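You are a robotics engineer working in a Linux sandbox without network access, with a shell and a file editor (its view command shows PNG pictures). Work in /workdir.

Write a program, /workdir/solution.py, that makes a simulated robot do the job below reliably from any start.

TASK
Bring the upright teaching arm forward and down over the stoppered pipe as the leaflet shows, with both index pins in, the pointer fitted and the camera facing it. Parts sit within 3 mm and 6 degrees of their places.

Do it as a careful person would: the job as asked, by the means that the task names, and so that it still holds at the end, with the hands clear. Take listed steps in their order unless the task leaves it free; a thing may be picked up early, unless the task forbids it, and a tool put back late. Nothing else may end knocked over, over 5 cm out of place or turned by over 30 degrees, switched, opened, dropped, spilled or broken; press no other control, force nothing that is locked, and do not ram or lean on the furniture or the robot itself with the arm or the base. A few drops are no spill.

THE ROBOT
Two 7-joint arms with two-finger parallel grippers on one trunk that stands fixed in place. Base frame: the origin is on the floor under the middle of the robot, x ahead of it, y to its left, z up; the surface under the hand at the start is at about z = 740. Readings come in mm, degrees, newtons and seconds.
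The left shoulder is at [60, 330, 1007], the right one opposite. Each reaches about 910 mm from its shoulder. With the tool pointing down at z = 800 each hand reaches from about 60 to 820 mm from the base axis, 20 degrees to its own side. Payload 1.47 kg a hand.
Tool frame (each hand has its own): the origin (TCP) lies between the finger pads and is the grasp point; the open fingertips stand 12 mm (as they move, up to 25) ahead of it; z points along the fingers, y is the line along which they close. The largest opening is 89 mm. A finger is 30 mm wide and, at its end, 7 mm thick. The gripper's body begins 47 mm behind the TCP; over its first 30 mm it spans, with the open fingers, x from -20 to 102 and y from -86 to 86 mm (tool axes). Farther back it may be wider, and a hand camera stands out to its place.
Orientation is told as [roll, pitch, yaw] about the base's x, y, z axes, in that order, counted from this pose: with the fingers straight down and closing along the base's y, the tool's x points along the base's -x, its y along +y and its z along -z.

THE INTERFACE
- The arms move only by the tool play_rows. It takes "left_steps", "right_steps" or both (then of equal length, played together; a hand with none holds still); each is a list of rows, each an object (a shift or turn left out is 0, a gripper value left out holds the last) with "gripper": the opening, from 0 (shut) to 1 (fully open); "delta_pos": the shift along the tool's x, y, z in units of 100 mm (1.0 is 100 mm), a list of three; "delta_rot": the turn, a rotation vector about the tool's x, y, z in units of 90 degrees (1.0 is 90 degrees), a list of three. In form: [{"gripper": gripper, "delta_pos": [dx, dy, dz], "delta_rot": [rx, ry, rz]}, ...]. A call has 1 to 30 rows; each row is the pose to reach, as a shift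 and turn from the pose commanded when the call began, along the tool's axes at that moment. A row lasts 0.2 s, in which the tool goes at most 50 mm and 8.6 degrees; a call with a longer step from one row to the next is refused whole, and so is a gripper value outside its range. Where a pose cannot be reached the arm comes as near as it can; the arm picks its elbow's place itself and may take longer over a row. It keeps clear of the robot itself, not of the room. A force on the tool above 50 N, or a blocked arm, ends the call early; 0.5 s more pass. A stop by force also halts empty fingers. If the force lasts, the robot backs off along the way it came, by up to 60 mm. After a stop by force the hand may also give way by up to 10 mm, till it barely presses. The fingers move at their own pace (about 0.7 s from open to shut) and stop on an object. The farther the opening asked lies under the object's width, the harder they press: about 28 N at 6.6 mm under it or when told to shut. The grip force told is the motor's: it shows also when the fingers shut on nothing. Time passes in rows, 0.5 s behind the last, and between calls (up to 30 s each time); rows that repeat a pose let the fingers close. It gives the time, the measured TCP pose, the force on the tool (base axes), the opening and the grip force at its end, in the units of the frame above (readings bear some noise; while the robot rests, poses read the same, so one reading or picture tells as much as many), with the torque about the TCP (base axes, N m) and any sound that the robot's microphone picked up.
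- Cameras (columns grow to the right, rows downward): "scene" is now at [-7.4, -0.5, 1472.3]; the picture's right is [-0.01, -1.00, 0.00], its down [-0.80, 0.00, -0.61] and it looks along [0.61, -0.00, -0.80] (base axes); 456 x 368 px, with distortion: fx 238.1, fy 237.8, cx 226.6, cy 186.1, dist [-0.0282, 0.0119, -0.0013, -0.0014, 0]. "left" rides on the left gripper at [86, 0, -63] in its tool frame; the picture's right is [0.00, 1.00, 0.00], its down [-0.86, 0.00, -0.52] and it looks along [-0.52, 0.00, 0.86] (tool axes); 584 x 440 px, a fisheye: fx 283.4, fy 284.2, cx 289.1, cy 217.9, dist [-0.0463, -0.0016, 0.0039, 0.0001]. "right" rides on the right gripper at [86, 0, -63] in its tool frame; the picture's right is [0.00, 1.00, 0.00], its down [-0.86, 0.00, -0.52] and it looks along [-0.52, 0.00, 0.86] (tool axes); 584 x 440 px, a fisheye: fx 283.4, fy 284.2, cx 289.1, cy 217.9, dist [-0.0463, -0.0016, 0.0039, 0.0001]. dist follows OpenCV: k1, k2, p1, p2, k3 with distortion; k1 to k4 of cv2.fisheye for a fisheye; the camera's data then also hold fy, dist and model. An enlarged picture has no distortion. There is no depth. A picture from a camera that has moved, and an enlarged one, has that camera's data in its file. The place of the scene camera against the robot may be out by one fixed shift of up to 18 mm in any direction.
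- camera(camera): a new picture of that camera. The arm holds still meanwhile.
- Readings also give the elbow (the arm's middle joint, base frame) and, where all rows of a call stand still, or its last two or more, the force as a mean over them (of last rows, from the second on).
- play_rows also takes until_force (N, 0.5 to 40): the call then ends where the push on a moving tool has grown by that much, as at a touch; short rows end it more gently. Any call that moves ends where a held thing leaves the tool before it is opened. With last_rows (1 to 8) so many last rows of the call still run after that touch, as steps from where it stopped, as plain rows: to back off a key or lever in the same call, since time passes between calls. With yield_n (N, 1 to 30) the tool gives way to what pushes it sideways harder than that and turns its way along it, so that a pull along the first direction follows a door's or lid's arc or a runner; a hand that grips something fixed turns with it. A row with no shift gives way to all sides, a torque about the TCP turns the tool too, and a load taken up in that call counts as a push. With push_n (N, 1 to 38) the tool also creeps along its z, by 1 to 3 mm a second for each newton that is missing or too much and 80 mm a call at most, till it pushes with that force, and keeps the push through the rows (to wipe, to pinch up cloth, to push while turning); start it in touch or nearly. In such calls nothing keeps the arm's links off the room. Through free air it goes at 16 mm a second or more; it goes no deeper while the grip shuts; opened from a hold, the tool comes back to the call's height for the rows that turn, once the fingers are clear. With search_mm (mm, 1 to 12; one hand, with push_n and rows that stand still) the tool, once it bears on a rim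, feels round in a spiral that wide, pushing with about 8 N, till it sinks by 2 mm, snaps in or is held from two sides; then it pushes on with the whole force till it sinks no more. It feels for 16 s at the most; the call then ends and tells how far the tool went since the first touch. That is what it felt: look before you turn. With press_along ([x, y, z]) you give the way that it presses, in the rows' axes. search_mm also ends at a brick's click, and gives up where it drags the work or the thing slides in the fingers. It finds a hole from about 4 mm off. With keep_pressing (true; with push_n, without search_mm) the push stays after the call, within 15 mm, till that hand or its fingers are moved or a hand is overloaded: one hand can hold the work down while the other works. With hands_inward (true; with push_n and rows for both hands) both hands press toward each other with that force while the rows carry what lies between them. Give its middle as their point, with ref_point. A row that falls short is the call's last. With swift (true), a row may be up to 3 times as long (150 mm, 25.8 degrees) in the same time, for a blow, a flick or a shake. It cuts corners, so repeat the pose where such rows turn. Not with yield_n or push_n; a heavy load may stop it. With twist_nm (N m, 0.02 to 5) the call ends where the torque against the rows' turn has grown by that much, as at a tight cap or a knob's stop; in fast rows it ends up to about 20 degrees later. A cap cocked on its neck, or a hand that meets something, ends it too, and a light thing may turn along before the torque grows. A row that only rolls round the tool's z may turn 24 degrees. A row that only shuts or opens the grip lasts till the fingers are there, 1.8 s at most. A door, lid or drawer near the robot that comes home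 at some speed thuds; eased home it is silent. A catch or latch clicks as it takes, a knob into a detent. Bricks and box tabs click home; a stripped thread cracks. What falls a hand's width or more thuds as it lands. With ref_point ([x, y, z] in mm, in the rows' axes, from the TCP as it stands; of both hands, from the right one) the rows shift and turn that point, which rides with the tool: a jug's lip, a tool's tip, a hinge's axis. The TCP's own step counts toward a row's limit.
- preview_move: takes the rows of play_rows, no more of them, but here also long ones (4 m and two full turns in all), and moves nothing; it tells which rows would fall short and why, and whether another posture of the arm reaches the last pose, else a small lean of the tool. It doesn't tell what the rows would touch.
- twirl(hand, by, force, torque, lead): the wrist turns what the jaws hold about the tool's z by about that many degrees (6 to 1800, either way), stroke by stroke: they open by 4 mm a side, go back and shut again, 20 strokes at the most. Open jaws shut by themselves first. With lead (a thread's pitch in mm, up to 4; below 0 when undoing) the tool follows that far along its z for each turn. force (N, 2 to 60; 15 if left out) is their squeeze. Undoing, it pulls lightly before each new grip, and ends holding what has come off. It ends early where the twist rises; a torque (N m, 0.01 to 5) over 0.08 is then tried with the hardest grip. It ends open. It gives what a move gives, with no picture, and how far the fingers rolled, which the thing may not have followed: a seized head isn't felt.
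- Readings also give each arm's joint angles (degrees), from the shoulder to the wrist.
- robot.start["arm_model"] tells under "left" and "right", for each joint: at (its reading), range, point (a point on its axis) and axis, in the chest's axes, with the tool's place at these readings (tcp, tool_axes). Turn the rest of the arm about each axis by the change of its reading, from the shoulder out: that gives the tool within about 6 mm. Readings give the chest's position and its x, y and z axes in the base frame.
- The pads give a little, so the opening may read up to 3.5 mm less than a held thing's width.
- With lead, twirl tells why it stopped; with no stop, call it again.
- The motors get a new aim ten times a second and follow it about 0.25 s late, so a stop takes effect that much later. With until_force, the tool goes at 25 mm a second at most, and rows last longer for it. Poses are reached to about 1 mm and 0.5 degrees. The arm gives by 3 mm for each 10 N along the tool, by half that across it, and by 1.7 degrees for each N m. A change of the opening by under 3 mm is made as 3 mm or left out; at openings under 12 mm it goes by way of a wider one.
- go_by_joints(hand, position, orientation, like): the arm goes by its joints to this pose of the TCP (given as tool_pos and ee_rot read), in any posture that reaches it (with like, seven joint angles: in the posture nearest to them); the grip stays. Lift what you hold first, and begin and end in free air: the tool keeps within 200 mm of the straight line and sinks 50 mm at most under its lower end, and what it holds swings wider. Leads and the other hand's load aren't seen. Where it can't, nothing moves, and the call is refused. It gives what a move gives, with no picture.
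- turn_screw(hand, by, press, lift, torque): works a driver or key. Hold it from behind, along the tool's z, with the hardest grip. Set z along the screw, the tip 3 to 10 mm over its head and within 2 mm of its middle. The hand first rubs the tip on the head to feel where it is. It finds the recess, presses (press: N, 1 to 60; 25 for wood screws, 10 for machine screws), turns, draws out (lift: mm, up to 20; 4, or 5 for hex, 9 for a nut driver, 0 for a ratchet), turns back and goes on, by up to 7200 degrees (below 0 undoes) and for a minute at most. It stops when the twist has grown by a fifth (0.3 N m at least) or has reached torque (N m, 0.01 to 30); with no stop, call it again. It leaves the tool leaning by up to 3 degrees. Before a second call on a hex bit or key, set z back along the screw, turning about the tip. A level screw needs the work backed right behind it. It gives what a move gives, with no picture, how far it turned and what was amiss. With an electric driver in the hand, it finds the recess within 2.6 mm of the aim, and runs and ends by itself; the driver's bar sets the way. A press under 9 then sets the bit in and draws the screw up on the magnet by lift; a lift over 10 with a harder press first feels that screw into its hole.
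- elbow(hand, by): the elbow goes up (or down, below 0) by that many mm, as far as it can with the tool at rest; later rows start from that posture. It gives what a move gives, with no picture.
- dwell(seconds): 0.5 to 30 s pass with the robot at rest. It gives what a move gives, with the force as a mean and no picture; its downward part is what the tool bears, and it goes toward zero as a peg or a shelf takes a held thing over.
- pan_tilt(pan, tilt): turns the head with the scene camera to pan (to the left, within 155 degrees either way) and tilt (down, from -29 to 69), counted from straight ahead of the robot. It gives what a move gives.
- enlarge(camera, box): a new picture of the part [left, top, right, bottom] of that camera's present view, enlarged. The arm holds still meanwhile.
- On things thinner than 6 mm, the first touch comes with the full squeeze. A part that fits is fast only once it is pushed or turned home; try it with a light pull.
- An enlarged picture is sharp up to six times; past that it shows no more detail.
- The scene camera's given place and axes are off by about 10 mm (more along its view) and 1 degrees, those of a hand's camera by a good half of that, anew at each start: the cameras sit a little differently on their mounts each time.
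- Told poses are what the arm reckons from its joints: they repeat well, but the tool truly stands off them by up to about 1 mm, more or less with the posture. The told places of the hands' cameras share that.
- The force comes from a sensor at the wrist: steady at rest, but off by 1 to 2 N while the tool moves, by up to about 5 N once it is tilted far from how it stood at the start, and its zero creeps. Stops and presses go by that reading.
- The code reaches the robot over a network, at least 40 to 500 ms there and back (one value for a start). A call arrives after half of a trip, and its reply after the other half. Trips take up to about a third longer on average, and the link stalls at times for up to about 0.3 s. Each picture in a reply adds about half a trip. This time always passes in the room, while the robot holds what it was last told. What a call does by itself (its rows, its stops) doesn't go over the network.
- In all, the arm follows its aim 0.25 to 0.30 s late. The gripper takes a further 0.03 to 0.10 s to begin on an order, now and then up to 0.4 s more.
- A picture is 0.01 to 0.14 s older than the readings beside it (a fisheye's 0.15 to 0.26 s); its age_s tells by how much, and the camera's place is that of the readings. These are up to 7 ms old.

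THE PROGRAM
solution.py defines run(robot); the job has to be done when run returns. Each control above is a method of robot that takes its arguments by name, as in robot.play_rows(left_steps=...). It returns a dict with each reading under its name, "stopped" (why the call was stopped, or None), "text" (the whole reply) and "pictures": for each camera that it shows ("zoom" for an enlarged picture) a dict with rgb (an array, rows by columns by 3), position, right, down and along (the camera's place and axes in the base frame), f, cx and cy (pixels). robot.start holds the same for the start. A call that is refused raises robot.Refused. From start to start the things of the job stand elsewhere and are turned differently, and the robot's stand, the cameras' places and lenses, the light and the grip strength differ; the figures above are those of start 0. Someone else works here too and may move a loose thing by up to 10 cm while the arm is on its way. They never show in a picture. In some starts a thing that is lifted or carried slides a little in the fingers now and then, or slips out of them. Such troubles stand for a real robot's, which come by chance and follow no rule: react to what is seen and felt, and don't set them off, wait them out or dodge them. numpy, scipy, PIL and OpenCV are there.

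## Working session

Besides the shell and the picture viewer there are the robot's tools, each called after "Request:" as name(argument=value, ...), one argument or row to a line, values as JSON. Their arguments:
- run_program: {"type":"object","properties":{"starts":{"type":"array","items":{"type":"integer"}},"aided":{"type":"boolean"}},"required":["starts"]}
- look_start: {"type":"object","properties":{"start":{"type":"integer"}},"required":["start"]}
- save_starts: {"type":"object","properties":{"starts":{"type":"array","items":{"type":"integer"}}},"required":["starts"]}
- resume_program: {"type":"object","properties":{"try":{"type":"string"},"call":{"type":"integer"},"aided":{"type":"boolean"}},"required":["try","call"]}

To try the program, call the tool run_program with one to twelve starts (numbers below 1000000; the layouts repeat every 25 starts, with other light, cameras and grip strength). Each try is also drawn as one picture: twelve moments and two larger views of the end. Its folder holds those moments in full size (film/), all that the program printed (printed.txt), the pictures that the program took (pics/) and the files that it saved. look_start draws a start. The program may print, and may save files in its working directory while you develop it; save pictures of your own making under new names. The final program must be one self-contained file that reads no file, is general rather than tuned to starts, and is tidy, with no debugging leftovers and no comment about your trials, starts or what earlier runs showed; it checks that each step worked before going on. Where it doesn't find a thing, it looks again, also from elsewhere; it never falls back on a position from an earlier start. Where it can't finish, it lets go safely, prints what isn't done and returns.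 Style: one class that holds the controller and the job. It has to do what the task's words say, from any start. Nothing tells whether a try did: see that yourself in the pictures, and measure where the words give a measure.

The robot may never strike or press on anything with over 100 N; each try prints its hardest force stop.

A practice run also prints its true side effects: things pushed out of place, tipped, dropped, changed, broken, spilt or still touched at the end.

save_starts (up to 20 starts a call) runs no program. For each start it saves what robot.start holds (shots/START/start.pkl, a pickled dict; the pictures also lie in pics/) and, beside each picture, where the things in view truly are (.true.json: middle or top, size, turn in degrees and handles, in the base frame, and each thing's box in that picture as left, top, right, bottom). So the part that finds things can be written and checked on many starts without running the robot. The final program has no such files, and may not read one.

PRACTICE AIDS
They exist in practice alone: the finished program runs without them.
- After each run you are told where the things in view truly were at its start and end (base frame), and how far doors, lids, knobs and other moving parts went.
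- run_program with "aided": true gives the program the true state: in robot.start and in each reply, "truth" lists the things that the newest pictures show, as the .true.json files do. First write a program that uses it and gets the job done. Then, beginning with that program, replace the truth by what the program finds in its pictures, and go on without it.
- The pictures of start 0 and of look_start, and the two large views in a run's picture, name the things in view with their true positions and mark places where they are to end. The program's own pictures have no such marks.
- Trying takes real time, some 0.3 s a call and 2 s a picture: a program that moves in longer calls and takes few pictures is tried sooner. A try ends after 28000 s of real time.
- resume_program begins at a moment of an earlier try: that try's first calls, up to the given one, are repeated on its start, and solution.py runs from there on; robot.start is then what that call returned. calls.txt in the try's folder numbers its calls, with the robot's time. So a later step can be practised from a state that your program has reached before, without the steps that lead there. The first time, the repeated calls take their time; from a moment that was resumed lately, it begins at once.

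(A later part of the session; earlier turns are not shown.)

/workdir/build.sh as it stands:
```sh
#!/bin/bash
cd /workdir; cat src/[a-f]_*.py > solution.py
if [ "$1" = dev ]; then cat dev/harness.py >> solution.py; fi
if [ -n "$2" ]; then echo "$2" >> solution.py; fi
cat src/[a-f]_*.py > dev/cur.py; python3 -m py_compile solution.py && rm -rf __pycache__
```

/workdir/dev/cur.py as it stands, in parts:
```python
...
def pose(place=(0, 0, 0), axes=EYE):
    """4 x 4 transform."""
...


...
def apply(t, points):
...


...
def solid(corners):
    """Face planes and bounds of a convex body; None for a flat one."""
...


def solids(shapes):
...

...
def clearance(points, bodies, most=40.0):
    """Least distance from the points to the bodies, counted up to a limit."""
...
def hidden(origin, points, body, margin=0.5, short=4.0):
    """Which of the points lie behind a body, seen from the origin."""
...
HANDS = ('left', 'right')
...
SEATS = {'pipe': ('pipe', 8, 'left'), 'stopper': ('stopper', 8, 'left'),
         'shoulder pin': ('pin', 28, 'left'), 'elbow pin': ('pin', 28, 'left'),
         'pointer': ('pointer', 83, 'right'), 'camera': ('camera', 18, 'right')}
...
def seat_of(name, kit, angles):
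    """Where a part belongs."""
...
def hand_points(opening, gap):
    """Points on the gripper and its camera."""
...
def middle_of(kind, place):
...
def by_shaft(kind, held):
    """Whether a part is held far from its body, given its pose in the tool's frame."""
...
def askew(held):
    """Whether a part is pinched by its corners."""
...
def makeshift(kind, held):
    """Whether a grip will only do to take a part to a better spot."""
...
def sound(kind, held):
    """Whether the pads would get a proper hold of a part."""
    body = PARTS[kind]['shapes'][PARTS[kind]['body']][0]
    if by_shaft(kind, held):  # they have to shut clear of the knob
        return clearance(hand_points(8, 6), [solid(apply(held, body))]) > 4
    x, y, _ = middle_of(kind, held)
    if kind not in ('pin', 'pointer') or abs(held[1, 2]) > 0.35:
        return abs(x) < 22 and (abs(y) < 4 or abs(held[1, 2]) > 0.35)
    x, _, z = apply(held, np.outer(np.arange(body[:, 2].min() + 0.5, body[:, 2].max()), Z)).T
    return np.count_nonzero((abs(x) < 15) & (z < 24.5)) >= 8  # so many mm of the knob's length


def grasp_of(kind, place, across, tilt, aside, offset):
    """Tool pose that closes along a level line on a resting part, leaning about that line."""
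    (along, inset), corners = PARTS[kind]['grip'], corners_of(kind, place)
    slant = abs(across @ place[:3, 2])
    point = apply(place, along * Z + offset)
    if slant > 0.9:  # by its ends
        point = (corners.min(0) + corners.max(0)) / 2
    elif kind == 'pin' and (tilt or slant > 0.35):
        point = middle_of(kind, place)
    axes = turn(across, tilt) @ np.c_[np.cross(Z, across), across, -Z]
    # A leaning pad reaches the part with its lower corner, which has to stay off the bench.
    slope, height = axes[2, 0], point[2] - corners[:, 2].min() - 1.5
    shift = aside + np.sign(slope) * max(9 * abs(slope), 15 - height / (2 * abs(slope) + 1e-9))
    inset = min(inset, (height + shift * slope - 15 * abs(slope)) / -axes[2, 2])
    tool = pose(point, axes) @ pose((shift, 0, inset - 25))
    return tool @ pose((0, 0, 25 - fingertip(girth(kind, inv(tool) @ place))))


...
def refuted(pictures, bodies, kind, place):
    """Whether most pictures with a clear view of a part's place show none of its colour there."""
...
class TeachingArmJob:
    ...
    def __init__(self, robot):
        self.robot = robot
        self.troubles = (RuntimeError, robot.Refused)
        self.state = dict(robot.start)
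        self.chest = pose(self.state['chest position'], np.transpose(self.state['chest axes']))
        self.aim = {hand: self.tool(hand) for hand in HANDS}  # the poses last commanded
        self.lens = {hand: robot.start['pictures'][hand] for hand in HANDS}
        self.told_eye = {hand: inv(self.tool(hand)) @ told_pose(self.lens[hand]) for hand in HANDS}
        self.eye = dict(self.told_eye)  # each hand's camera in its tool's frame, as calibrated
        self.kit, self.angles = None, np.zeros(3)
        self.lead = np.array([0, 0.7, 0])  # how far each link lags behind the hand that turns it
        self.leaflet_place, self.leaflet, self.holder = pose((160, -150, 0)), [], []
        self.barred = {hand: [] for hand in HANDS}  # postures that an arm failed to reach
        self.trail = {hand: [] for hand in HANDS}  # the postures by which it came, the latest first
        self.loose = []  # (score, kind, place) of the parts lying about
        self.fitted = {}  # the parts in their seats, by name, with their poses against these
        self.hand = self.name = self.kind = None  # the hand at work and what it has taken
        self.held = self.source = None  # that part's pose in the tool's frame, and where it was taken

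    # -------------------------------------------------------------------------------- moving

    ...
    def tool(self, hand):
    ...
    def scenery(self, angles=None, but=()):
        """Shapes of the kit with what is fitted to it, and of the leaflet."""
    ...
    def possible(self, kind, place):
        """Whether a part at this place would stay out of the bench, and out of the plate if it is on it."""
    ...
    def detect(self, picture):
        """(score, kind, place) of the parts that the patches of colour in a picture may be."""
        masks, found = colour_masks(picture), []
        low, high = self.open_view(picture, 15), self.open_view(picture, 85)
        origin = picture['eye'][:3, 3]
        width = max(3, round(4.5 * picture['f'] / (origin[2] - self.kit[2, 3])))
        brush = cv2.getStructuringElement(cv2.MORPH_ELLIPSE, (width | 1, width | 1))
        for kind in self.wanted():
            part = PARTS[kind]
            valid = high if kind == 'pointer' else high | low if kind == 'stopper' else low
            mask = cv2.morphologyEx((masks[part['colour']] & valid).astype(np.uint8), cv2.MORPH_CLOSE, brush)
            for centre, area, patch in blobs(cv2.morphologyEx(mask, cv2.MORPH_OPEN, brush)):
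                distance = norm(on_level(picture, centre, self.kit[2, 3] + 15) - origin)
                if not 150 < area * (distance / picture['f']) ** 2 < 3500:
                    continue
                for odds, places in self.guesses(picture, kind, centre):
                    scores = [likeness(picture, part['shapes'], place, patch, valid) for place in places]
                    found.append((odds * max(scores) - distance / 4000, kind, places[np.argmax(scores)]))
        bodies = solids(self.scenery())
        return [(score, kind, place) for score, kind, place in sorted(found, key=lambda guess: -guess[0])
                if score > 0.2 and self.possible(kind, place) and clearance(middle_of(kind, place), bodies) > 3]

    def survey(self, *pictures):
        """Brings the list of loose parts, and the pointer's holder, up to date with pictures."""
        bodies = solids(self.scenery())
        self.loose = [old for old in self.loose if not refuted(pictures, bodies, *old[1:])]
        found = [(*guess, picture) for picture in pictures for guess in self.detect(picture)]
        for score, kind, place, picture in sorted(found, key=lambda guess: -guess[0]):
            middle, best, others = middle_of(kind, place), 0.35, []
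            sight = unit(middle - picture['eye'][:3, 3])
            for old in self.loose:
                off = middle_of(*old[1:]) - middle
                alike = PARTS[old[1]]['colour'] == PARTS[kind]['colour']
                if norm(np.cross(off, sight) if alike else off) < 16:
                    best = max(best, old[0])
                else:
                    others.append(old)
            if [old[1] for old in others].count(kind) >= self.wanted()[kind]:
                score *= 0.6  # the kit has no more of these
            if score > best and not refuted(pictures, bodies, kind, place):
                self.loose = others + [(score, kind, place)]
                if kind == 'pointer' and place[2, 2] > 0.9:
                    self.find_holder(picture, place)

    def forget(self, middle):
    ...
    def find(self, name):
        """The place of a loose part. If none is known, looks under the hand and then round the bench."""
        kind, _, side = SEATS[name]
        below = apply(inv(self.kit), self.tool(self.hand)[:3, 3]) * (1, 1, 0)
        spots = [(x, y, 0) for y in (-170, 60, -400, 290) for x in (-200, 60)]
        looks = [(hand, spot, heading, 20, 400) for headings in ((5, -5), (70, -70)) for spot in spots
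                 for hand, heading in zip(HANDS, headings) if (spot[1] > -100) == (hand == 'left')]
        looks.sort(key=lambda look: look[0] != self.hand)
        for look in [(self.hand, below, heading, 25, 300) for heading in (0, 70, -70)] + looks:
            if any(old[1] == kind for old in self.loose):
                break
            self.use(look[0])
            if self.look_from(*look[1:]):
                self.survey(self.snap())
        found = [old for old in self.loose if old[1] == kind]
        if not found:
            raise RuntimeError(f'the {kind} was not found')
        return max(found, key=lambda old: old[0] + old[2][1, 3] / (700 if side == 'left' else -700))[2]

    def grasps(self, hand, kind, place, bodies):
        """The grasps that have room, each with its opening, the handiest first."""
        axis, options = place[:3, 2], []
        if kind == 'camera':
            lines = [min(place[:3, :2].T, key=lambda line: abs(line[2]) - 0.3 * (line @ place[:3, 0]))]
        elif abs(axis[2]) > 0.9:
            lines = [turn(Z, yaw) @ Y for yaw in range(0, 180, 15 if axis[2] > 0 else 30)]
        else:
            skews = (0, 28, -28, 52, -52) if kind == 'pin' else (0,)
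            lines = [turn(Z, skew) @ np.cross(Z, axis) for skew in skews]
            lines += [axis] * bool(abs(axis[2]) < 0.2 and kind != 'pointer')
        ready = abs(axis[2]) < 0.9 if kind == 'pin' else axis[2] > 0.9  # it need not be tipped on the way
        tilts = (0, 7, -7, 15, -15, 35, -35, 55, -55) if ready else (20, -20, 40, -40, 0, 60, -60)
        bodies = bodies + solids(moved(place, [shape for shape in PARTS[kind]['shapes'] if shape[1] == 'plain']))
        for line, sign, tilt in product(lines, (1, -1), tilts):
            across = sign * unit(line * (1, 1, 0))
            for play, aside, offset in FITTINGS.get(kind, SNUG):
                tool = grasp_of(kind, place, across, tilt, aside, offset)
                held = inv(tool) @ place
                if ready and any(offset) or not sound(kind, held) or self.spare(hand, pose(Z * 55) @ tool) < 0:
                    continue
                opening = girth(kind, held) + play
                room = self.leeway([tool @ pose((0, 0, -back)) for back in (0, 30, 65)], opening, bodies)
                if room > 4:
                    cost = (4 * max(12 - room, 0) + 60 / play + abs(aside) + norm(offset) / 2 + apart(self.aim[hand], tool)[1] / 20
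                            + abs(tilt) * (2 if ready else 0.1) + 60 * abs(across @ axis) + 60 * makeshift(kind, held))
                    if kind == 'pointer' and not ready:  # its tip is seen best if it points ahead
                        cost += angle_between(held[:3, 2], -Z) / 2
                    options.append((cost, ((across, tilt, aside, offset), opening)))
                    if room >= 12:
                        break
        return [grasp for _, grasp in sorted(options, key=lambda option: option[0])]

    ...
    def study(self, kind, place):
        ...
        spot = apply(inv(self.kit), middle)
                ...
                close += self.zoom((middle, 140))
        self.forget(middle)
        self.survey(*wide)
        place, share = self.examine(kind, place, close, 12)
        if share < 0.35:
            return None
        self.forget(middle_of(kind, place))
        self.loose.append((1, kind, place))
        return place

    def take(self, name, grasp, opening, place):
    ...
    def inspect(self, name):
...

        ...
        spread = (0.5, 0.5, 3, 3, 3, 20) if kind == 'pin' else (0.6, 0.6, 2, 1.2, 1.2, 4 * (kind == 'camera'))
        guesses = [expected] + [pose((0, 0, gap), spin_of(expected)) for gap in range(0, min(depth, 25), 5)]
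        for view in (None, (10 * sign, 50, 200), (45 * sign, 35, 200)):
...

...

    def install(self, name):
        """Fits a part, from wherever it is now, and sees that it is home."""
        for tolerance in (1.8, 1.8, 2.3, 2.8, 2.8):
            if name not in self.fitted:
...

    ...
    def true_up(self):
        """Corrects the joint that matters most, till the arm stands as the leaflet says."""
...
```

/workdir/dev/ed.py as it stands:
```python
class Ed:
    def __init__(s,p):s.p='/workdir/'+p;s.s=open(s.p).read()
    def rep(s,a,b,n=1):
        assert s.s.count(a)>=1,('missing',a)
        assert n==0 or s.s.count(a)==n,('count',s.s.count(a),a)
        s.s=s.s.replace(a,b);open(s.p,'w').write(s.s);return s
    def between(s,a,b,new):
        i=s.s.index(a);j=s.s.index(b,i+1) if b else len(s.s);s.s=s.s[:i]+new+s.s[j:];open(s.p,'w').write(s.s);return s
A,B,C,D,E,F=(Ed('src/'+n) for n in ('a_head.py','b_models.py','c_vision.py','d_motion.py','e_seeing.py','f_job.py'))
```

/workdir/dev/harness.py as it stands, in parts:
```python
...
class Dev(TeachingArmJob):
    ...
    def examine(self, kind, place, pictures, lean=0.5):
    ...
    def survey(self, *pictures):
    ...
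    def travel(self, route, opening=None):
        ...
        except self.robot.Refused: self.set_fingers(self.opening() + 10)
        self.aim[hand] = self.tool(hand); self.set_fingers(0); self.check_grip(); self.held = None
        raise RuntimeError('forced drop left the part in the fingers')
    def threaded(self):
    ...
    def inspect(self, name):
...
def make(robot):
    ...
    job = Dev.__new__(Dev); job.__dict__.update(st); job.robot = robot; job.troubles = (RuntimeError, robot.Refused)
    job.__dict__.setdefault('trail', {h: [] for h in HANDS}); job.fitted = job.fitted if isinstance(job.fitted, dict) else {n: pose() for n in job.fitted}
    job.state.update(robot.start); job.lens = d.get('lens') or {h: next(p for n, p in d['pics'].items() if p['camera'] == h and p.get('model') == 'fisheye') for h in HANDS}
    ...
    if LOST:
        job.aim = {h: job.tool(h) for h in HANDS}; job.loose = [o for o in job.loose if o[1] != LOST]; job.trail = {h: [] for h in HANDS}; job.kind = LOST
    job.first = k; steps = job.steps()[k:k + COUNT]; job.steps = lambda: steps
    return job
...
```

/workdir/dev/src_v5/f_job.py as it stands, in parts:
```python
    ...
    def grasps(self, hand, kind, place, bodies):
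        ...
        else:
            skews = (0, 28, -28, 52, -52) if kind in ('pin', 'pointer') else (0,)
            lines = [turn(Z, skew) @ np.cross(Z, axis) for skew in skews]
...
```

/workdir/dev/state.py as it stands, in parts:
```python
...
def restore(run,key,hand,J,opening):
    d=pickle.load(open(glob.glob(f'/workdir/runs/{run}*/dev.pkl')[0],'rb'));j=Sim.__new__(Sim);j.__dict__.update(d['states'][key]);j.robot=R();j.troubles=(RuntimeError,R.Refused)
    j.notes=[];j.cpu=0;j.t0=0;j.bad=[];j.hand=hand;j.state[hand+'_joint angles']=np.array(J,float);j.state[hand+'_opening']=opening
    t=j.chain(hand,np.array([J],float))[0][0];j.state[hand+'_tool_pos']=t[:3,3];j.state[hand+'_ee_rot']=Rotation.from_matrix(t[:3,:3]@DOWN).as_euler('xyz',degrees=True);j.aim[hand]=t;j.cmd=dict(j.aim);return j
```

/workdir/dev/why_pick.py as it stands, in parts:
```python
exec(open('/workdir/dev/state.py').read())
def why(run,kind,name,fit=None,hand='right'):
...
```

View /workdir/m.png

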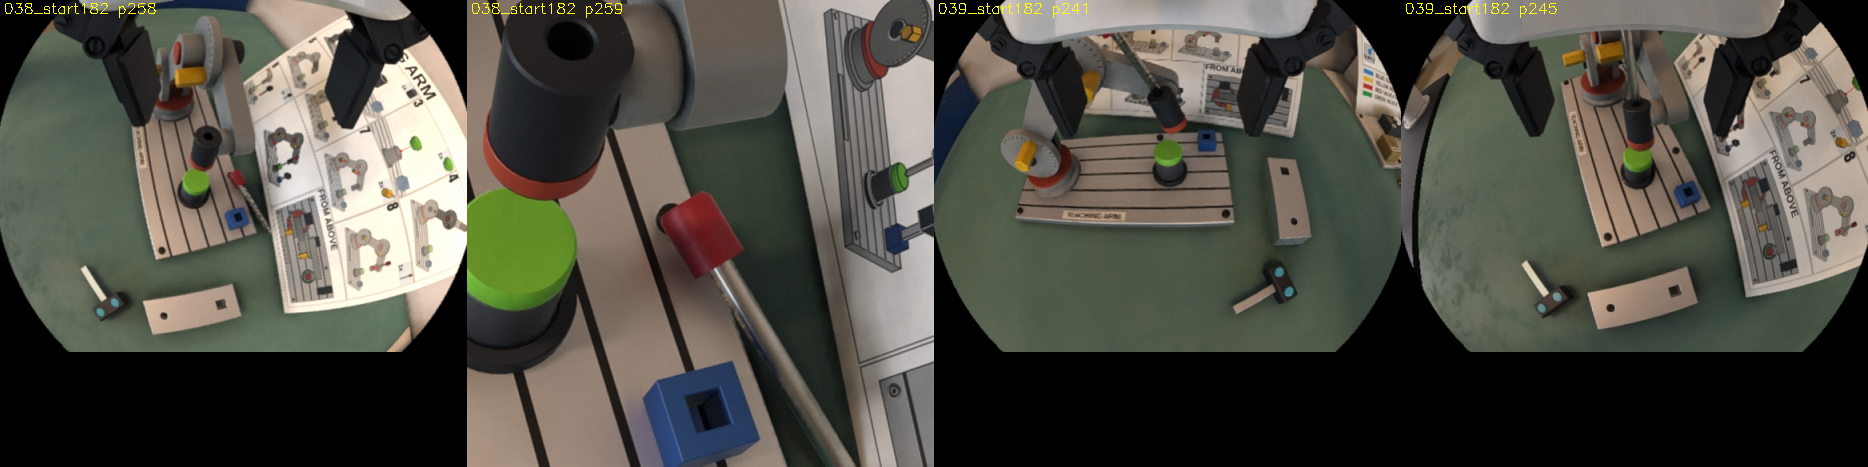

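```bash
cd /workdir && python3 - <<'X'
exec(open('dev/ed.py').read())
B.rep("""    shift = aside + np.sign(slope)""","""    if kind == 'pointer' and place[2, 2] < 0.9:  # it may lie across a step
        height = min(height, 4 if any(offset) else 7.5)
    shift = aside + np.sign(slope)""")
B.rep("if kind not in ('pin', 'pointer') or abs(held[1, 2]) > 0.35:","if kind not in ('pin', 'pointer') or abs(held[1, 2]) > 0.9:")
B.rep("(abs(y) < 4 or abs(held[1, 2]) > 0.35)","(abs(y) < 4 or abs(held[1, 2]) > 0.9)")
F.rep("skews = (0, 28, -28, 52, -52) if kind == 'pin' else (0,)","skews = (0, 28, -28, 52, -52) if kind in ('pin', 'pointer') else (0,)")
F.rep("+ 60 * makeshift(kind, held))","+ 60 * by_shaft(kind, held) + 140 * askew(held))")
B.rep("""        return clearance(hand_points(8, 6), [solid(apply(held, body))]) > 4""","""        return not askew(held) and clearance(hand_points(8, 6), [solid(apply(held, body))]) > 4""")
D.rep("""        self.fitted = {}  #""","""        self.phantoms = []  # spots where a part seemed to lie, but did not
        self.fitted = {}  #""")
D.rep("""and where it was taken
""","""and where it was taken
        self.lost = None  # where a part has just slipped out
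""")
D.rep("""            self.held = None
            raise RuntimeError(f'the {self.kind} slipped out""","""            self.held, self.lost = None, self.tool(self.hand) @ self.held
            raise RuntimeError(f'the {self.kind} slipped out""")
E.rep("""        bodies = solids(self.scenery())
        return [(score, kind, place) for score, kind, place in sorted(found, key=lambda guess: -guess[0])
                if score > 0.2 and self.possible(kind, place) and clearance(middle_of(kind, place), bodies) > 3]
""","""        bodies = solids(self.scenery())

        def in_the_open(middle):
            return clearance(middle, bodies) > 3 and not any(hidden(origin, middle[None], b, 0)[0] for b in bodies)

        return [(score, kind, place) for score, kind, place in sorted(found, key=lambda guess: -guess[0])
                if score > 0.2 and self.possible(kind, place) and in_the_open(middle_of(kind, place))]
""")
E.rep("""            if score > best and not refuted(pictures, bodies, kind, place):""","""            if (score > best and all(norm(middle - spot) > 20 for spot in self.phantoms)
                    and not refuted(pictures, bodies, kind, place)):""")
F.rep("""        if not found:
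            raise RuntimeError(f'the {kind} was not found')""","""        if not found:
            self.phantoms = []
            raise RuntimeError(f'the {kind} was not found')""")
F.rep("""        self.forget(middle)
        self.survey(*wide)
        place, share = self.examine(kind, place, close, 12)
        if share < 0.35:
            return None
""","""        place, share = self.examine(kind, place, close, 12)
        self.phantoms += [middle] * bool(share < 0.35)
        self.forget(middle)
        self.survey(*wide)
        if share < 0.35:
            return None
""")
F.rep("for gap in range(0, min(depth, 25), 5)]","for gap in range(0, depth - 3, 5)]")
F.rep("""    def install(self, name):
        \"\"\"Fits a part, from wherever it is now, and sees that it is home.\"\"\"
""","""    def check_fall(self, name):
        \"\"\"Looks whether a part that slipped out close to its seat has fallen into it.\"\"\"
        lost, self.lost, self.phantoms = self.lost, None, []
        if norm((lost - seat_of(name, self.kit, self.angles))[:2, 3]) < 60:
            self.fitted[name] = pose((0, 0, SEATS[name][1] / 2))
            if name == 'pointer':  # its weight may have turned the joints
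                self.true_up()
            self.inspect(name)

    def install(self, name):
        \"\"\"Fits a part, from wherever it is now, and sees that it is home.\"\"\"
        if self.lost is not None:
            self.check_fall(name)
""")
H=Ed('dev/harness.py')
H.rep("job.__dict__.setdefault('trail', {h: [] for h in HANDS});","job.__dict__.setdefault('trail', {h: [] for h in HANDS}); job.__dict__.setdefault('phantoms', []); job.__dict__.setdefault('lost', None);")
H.rep("job.kind = LOST\n","job.kind = LOST; job.lost = job.tool(job.hand)\n")
Ed('dev/state.py').rep("j.notes=[];","j.notes=[];j.phantoms=[];j.lost=None;")
X
grep -n -B3 "slipped out" runs/039_start182/log.txt | head -5 | cut -c1-140;  grep -n -B1 "slipped out" runs/036_start179/log.txt | head -3 | cut -c1-140; sed -n 230,240p runs/039_start182/calls.txt | cut -c1-120; ./build.sh dev "RESUME=('034_start182',225); LOST='pointer'; COUNT=2"
```

```text
17-  DROP pointer from [ 624.5 -130.2  906.9] pace 23
18-  #237 t438 pl r 4  [ 622.4 -104.3 1017.5] [ 0.  0. -0.] F [ 0.4 -0.4  0. ] op 27.6 J [8, 29, 20, 72, -9, 82, -153]   
19-  #238 t440 pl r 1  [ 622.4 -104.3 1017.5] [ 0.  0. -0.] F [ 0.3 -0.5  0. ] op 0.0 J [8, 29, 20, 72, -9, 82, -153]   
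20:>>> Trying again: the pointer slipped out of the fingers.
18-  #286 t488 pl r 1  [ 622.2   -4.3 1018.1] [-1. -0. -0.] F [ 0.4 -0.2  0. ] op 0.0 J [35, 41, -9, 51, 5, 89, -152]   
19:>>> Trying again: the pointer slipped out of the fingers.
230 423.6 s play_rows
231 427.1 s play_rows
232 428.5 s play_rows
233 429.9 s play_rows
234 432.6 s play_rows
235 434.6 s go_by_joints
236 435.9 s go_by_joints
237 437.9 s play_rows
238 439.5 s play_rows
239 441.5 s go_by_joints
240 443.2 s play_rows
```

Request:
resume_program(
  try="039_start182",
  call=238,
  aided=true,
)

```text
start 182: the program ran to its end; ended at 1071 s after 349 calls; force stops 0; side effects: none; picture: runs/040_start182/film.png
truly, at the start (base frame, mm): index pin middle [528.0, 136.0, 748.0], turned -59.0 degrees; index pin middle [483.0, -80.0, 748.0], turned -83.0 degrees; practice pipe middle [440.0, 121.0, 758.0], turned 102.0 degrees; pipe stopper middle [475.0, -27.0, 748.0], turned 42.0 degrees; mast camera middle [465.0, -205.0, 752.0], turned -68.0 degrees; teach pointer middle [543.0, -249.0, 797.0], turned -94.0 degrees; teaching wrist middle [627.0, 60.0, 1039.0], turned to -0.0 degrees (shut -10.0, open 95.0); tool holder middle [576.0, -252.0, 754.0], turned -94.0 degrees; teaching forearm middle [657.0, 60.0, 973.0], turned to -0.0 degrees (shut -10.0, open 95.0); teaching upper arm middle [628.0, 60.0, 896.0], turned to -0.0 degrees (shut -10.0, open 55.0)
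truly, at the end (base frame, mm): index pin middle [600.0, 41.0, 845.0], turned -94.0 degrees; index pin middle [634.0, -42.0, 891.0], turned -89.0 degrees; practice pipe middle [623.0, -105.0, 770.0], turned 71.0 degrees; pipe stopper middle [623.0, -105.0, 788.0], turned 12.0 degrees; mast camera middle [465.0, -205.0, 752.0], turned -68.0 degrees; teach pointer middle [618.0, -145.0, 902.0], turned -76.0 degrees; tool holder middle [576.0, -252.0, 754.0], turned -94.0 degrees; teaching wrist middle [627.0, -102.0, 855.0], turned to 95.0 degrees (shut -10.0, open 95.0); teaching forearm middle [657.0, -51.0, 886.0], turned to 72.2 degrees (shut -10.0, open 95.0); arm leaflet middle [829.0, -119.0, 873.0], turned -101.0 degrees; teaching upper arm middle [628.0, 10.0, 877.0], turned to 42.6 degrees (shut -10.0, open 55.0); red hose plug middle [594.0, -585.0, 747.0], turned 90.0 degrees; green hose plug middle [510.0, -585.0, 747.0], turned 90.0 degrees; blue hose plug middle [552.0, -609.0, 747.0], turned 90.0 degrees; yellow hose plug middle [468.0, -609.0, 747.0], turned 90.0 degrees
truly, parts that move: teaching wrist turns from -10 (shut) to 95 (open) degrees: -0 at the start, -0 to 95 on the way, 95 at the end; teaching forearm turns from -10 (shut) to 95 (open) degrees: -0 at the start, -0 to 72.2 on the way, 72.2 at the end; teaching upper arm turns from -10 (shut) to 55 (open) degrees: -0 at the start, -0 to 42.6 on the way, 42.6 at the end
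The pointer is not in its seat as it should be.
 (most recent call last):
  File "solution.py", line 1966, in run
    job.work()
    ~~~~~~~~^^
  File "solution.py", line 1823, in work
    self.persist(*steps[0][1:])
    ~~~~~~~~~~~~^^^^^^^^^^^^^^^
  File "solution.py", line 1934, in persist
    if not DROPS: return super().persist(step, *a)
                         ~~~~~~~~~~~~~~~^^^^^^^^^^
  File "solution.py", line 1803, in persist
    return step(*arguments)
  File "solution.py", line 1698, in install
    self.feed(name, self.bring(name))
                    ~~~~~~~~~~^^^^^^
  File "solution.py", line 1537, in bring
    self.fetch(name)
    ~~~~~~~~~~^^^^^^
  File "solution.py", line 1388, in fetch
    studied = self.study(kind, place)
  File "solution.py", line 1897, in study
    if self.studies > 5: raise SystemError('too many studies')
                         ^^^^^^^^^^^^^^^^^^^^^^^^^^^^^^^^^^^^^
SystemError: too many studies

real 302s, robot 1070s, 574 calls
```

```bash
cd /workdir && ls && wc -l src/*.py && cat build.sh && cat dev/harness.py
```

```text
build.sh
dev
m.png
m2.png
mont.py
pics
runs
shots
solution.py
src
start0
tr.py
  147 src/a_head.py
  247 src/b_models.py
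  243 src/c_vision.py
  302 src/d_motion.py
  296 src/e_seeing.py
  606 src/f_job.py
 1841 total
#!/bin/bash
cd /workdir; cat src/[a-f]_*.py > solution.py
if [ "$1" = dev ]; then cat dev/harness.py >> solution.py; fi
if [ -n "$2" ]; then echo "$2" >> solution.py; fi
cat src/[a-f]_*.py > dev/cur.py; python3 -m py_compile solution.py && rm -rf __pycache__


# ======================= dev harness (not part of the final program) =======================
import pickle, time, traceback, sys
np.set_printoptions(precision=1, suppress=True, linewidth=200)
LOG = open('log.txt', 'w')
def log(*a): print(*a, file=LOG, flush=True)
_print = print
def print(*a, **k):
    _print(*a, **k)
    if 'file' not in k: _print('>>>', *a, file=LOG, flush=True)
def six(t): return np.r_[t[:3, 3], Rotation.from_matrix(t[:3, :3]).as_rotvec(degrees=True)]
def rpy(t): return Rotation.from_matrix(t[:3, :3] @ DOWN).as_euler('xyz', degrees=True)
def slim(p): return {k: v for k, v in p.items() if k not in ('soft', 'masks')}
import warnings; warnings.filterwarnings('ignore', message='Gimbal')
class Dev(TeachingArmJob):
    n = 0; pics = []; fits = []; truth = {}; states = {}
    def call(self, control, **a):
        try: r = super().call(control, **a); self.n += 1
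        except self.robot.Refused as e: log('  REFUSED', control, str(a)[:200], e); self.n += 1; raise
        if r.get('truth'): self.truth = r['truth']
        h = self.hand
        if control in ('play_rows', 'go_by_joints') and h:
            rows = a.get(h + '_steps', [])
            extra = [l for l in r['text'].split('\n') if l and not l.startswith(('t:', 'left_', 'right_', 'chest', 'head', 'stop', 'truth')) and 'joints allow' not in l]
            log('  #%d t%.0f' % (self.n, r['t']), control[:2], h[0], len(rows), {k: v for k, v in a.items() if k in ('until_force', 'push_n')} or '',
                self.tool(h)[:3, 3], rpy(self.tool(h)).round(), 'F', np.array(r[h + '_force']), 'op', r[h + '_opening'],
                'J', self.joints(h).round().astype(int).tolist(), ('dJ%.0f' % abs(self.joints(h) - a['like']).max() if 'like' in a else ''), (r['stopped'] or '')[:150], ' '.join(extra)[:200])
        return r
    def develop(self, camera, shot):
        p = super().develop(camera, shot); p['n'] = self.n; p['truth'] = self.truth
        if camera != 'scene': p['tool'] = self.tool(camera); p['opening'] = self.state[camera + '_opening']
        self.pics.append(p); return p
    def tr(self, word):
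        return [(t['centre'], t.get('yaw'), t.get('tilt')) for t in self.truth if word in t['name']]
    def tang(self): return [t['now'] for w in JOINTS for t in self.truth if t['name'].endswith(w) and 'now' in t]
    def refine(self, pictures, things=(), kit_spread=(0,) * 9, reaches=(5, 3, 1.5, 0.8), but=()):
        out = super().refine(pictures, things, kit_spread, reaches, but)
        who = next(f.name for f in traceback.extract_stack()[-2::-1] if f.name not in ('fit', '<genexpr>', 'best_fit'))
        self.fits.append(dict(who=who, pics=[p['n'] for p in pictures], things=things, kit_spread=kit_spread, reaches=reaches, but=but, out=tuple(out), kit=self.kit, angles=self.angles, fitted=dict(self.fitted)))
        log('  fit%d' % (len(self.fits) - 1), who, [p['n'] for p in pictures], *([t[0], six(inv(t[2]) @ p @ inv(t[1]) @ t[2])] for t, p in zip(things, out[2])),
            *(('kit', six(inv(self.kit) @ out[0])[:3], out[1]) if any(kit_spread) else ()), 'share', np.array(out[3]) * 100,
            *(('TRUE', self.tang()) if who == 'measure' else ()))
        return out
    def calibrate(self):
        log('rough kit', six(self.kit), 'leaflet', six(self.leaflet_place))
        super().calibrate()
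        with np.printoptions(precision=2): log('kit', six(self.kit), 'mounts', *(six(self.eye[h] @ inv(self.told_eye[h])) for h in HANDS))
        for s, k, p in self.loose: log('  loose %.2f' % s, k, middle_of(k, p), p[:3, 2])
    def examine(self, kind, place, pictures, lean=0.5):
        r, share = super().examine(kind, place, pictures, lean)
        log('  examine', kind, 'share %.2f' % share, 'pics', [p['n'] for p in pictures], apply(r, (0, 0, max(c[:, 2].max() for c, _ in PARTS[kind]['shapes']) / 2)), 'tilt %.0f' % angle_between(r[:3, 2], Z), r[:2, 2], 'TRUE', self.tr(kind if kind != 'pipe' else 'practice'))
        return r, share
    def study(self, kind, place):
        self.studies = getattr(self, 'studies', 0) + 1
        if self.studies > 5: raise SystemError('too many studies')
        log('  study', kind, middle_of(kind, place)); return super().study(kind, place)
    def survey(self, *pictures):
        super().survey(*pictures)
        if len(pictures) < 5: log('  survey', [p['n'] for p in pictures], *('%s%.2f%s/%.0f' % (k[:3], s, middle_of(k, p).round().astype(int).tolist(), angle_between(p[:3, 2], Z)) for s, k, p in self.loose), 'TRUE', self.kind and self.tr(self.kind if self.kind != 'pipe' else 'practice'))
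    def put_down(self):
        super().put_down(); log('  put down', self.kind, middle_of(*self.loose[-1][1:]), 'tilt %.0f' % angle_between(self.loose[-1][2][:3, 2], Z))
    def travel(self, route, opening=None):
        if self.held is None or DROPS.get(self.name, 0) <= 0 or (self.aim[self.hand] @ self.held)[2, 3] > 1100 or RNG.random() < 0.15: return super().travel(route, opening)
        DROPS[self.name] -= 1; hand, (goal, corners, _) = self.hand, route
        way = np.vstack([np.linspace(a, b, int(length([a, b]) / 10) + 2)[1:] for a, b in zip(corners, corners[1:])])
        tools = self.chain(hand, way)[0]; k = int(RNG.integers(0, len(way)))
        for c in corners[1:]:
            i = np.argmin(abs(way - c).sum(1))
            if i < k: self.go_by_joints(tools[i], way[i])
        self.go_by_joints(tools[k], way[k]); pace = RNG.uniform(15, 40); path = []
        for t in tools[k + 1:]:
            d, a = apart(t, path[-1] if path else tools[k])
            if d > pace or a > 5: path.append(t)
        path = (path + [path[-1] if path else tools[k]] * 4)[:4]; rows = []; log('  DROP', self.name, 'from', (tools[k] @ self.held)[:3, 3], 'pace %.0f' % pace)
        for i, t in enumerate(path):
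            c = six(inv(self.aim[hand]) @ t); rows.append(dict(delta_pos=(c[:3] / 100).tolist(), delta_rot=(c[3:] / 90).tolist()))
            if i >= 1: rows[-1]['gripper'] = (self.opening() + 10) / WIDEST
        try: self.call('play_rows', **{hand + '_steps': rows})
        except self.robot.Refused: self.set_fingers(self.opening() + 10)
        self.aim[hand] = self.tool(hand); self.set_fingers(0); self.check_grip(); self.held = None
        raise RuntimeError('forced drop left the part in the fingers')
    def threaded(self):
        r = super().threaded(); log('  threaded', r, 'gap %.1f' % self.in_hand(seat_of('pointer', self.kit, self.angles))[2, 3], 'TRUE', self.tr('pointer'), self.tang()); return r
    def inspect(self, name):
        r = super().inspect(name); log('  inspect', name, None if r is None else (misfit(SEATS[name][0], self.fitted[name]), self.fitted[name][:2, 2] * 57.3), 'TRUE', self.tr(SEATS[name][0] if name != 'pipe' else 'practice'), self.tang()); return r
    def plan_pick(self, name, place):
        t0 = time.time(); r = super().plan_pick(name, place); log('  pick', name, r and r[:3], '%.1fs' % (time.time() - t0)); return r
    def persist(self, step, *a):
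        log('STEP', step.__name__, *a, 'call', self.n)
        self.states[self.n] = pickle.loads(pickle.dumps({k: v for k, v in self.__dict__.items() if k not in ('robot', 'troubles', 'state', 'lens', 'steps')}))
        self.states[self.n]['state'] = {k: v for k, v in self.state.items() if k not in ('pictures', 'text')}
        if not DROPS: return super().persist(step, *a)
        try: return super().persist(step, *a)
        except self.troubles as e:
            print('STEP FAILED', a, e)
            if self.held is not None or a in (('pipe',), ()): raise
RESUME = None; LOST = None; COUNT = 99; DROPS = {}; RNG = np.random.default_rng()
def make(robot):
    if not RESUME: return Dev(robot)
    import glob
    d = pickle.load(open(glob.glob('/workdir/runs/%s*/dev.pkl' % RESUME[0])[0], 'rb')); st = d['states'][RESUME[1]]
    job = Dev.__new__(Dev); job.__dict__.update(st); job.robot = robot; job.troubles = (RuntimeError, robot.Refused)
    job.__dict__.setdefault('trail', {h: [] for h in HANDS}); job.__dict__.setdefault('phantoms', []); job.__dict__.setdefault('lost', None); job.fitted = job.fitted if isinstance(job.fitted, dict) else {n: pose() for n in job.fitted}
    job.state.update(robot.start); job.lens = d.get('lens') or {h: next(p for n, p in d['pics'].items() if p['camera'] == h and p.get('model') == 'fisheye') for h in HANDS}
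    job.n = RESUME[1]; k = sorted(d['states']).index(RESUME[1]) + d.get('first', 0) if len(RESUME) < 3 else RESUME[2]
    if LOST:
        job.aim = {h: job.tool(h) for h in HANDS}; job.loose = [o for o in job.loose if o[1] != LOST]; job.trail = {h: [] for h in HANDS}; job.kind = LOST; job.lost = job.tool(job.hand)
    job.first = k; steps = job.steps()[k:k + COUNT]; job.steps = lambda: steps
    return job
def auto(robot, word):
    import glob, os
    global RESUME
    for f in sorted(glob.glob('/workdir/runs/*/log.txt')):
        run = f.split('/')[-2]; text = open(f).read()
        if run[:3] in AUTO and 'STEP install %s call' % word in text:
            n = int(text.split('STEP install %s call ' % word)[1].split()[0])
            st = pickle.load(open(f.replace('log.txt', 'dev.pkl'), 'rb'))['states'][n]['state']
            if abs(st['t'] - robot.start['t']) < 3 and norm(np.subtract(st['right_tool_pos'], robot.start['right_tool_pos'])) < 1.5: RESUME = (run, n)
AUTO = None
def run(robot):
    if AUTO: auto(robot, AUTO[0]); log('resumed', RESUME); assert RESUME
    job = make(robot); t0 = time.time()
    try:
        job.work()
    except Exception:
        log(traceback.format_exc()); _print(traceback.format_exc()[-900:])
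    finally:
        _print('real %.0fs, robot %.0fs, %d calls' % (time.time() - t0, job.state['t'], job.n))
        pickle.dump(dict(pics={p['n']: slim(p) for p in job.pics}, fits=job.fits, states=job.states, eye=job.eye, told_eye=job.told_eye, kit=job.kit, first=getattr(job, 'first', 0), lens={h: slim(p) for h, p in job.lens.items()}), open('dev.pkl', 'wb'))
```

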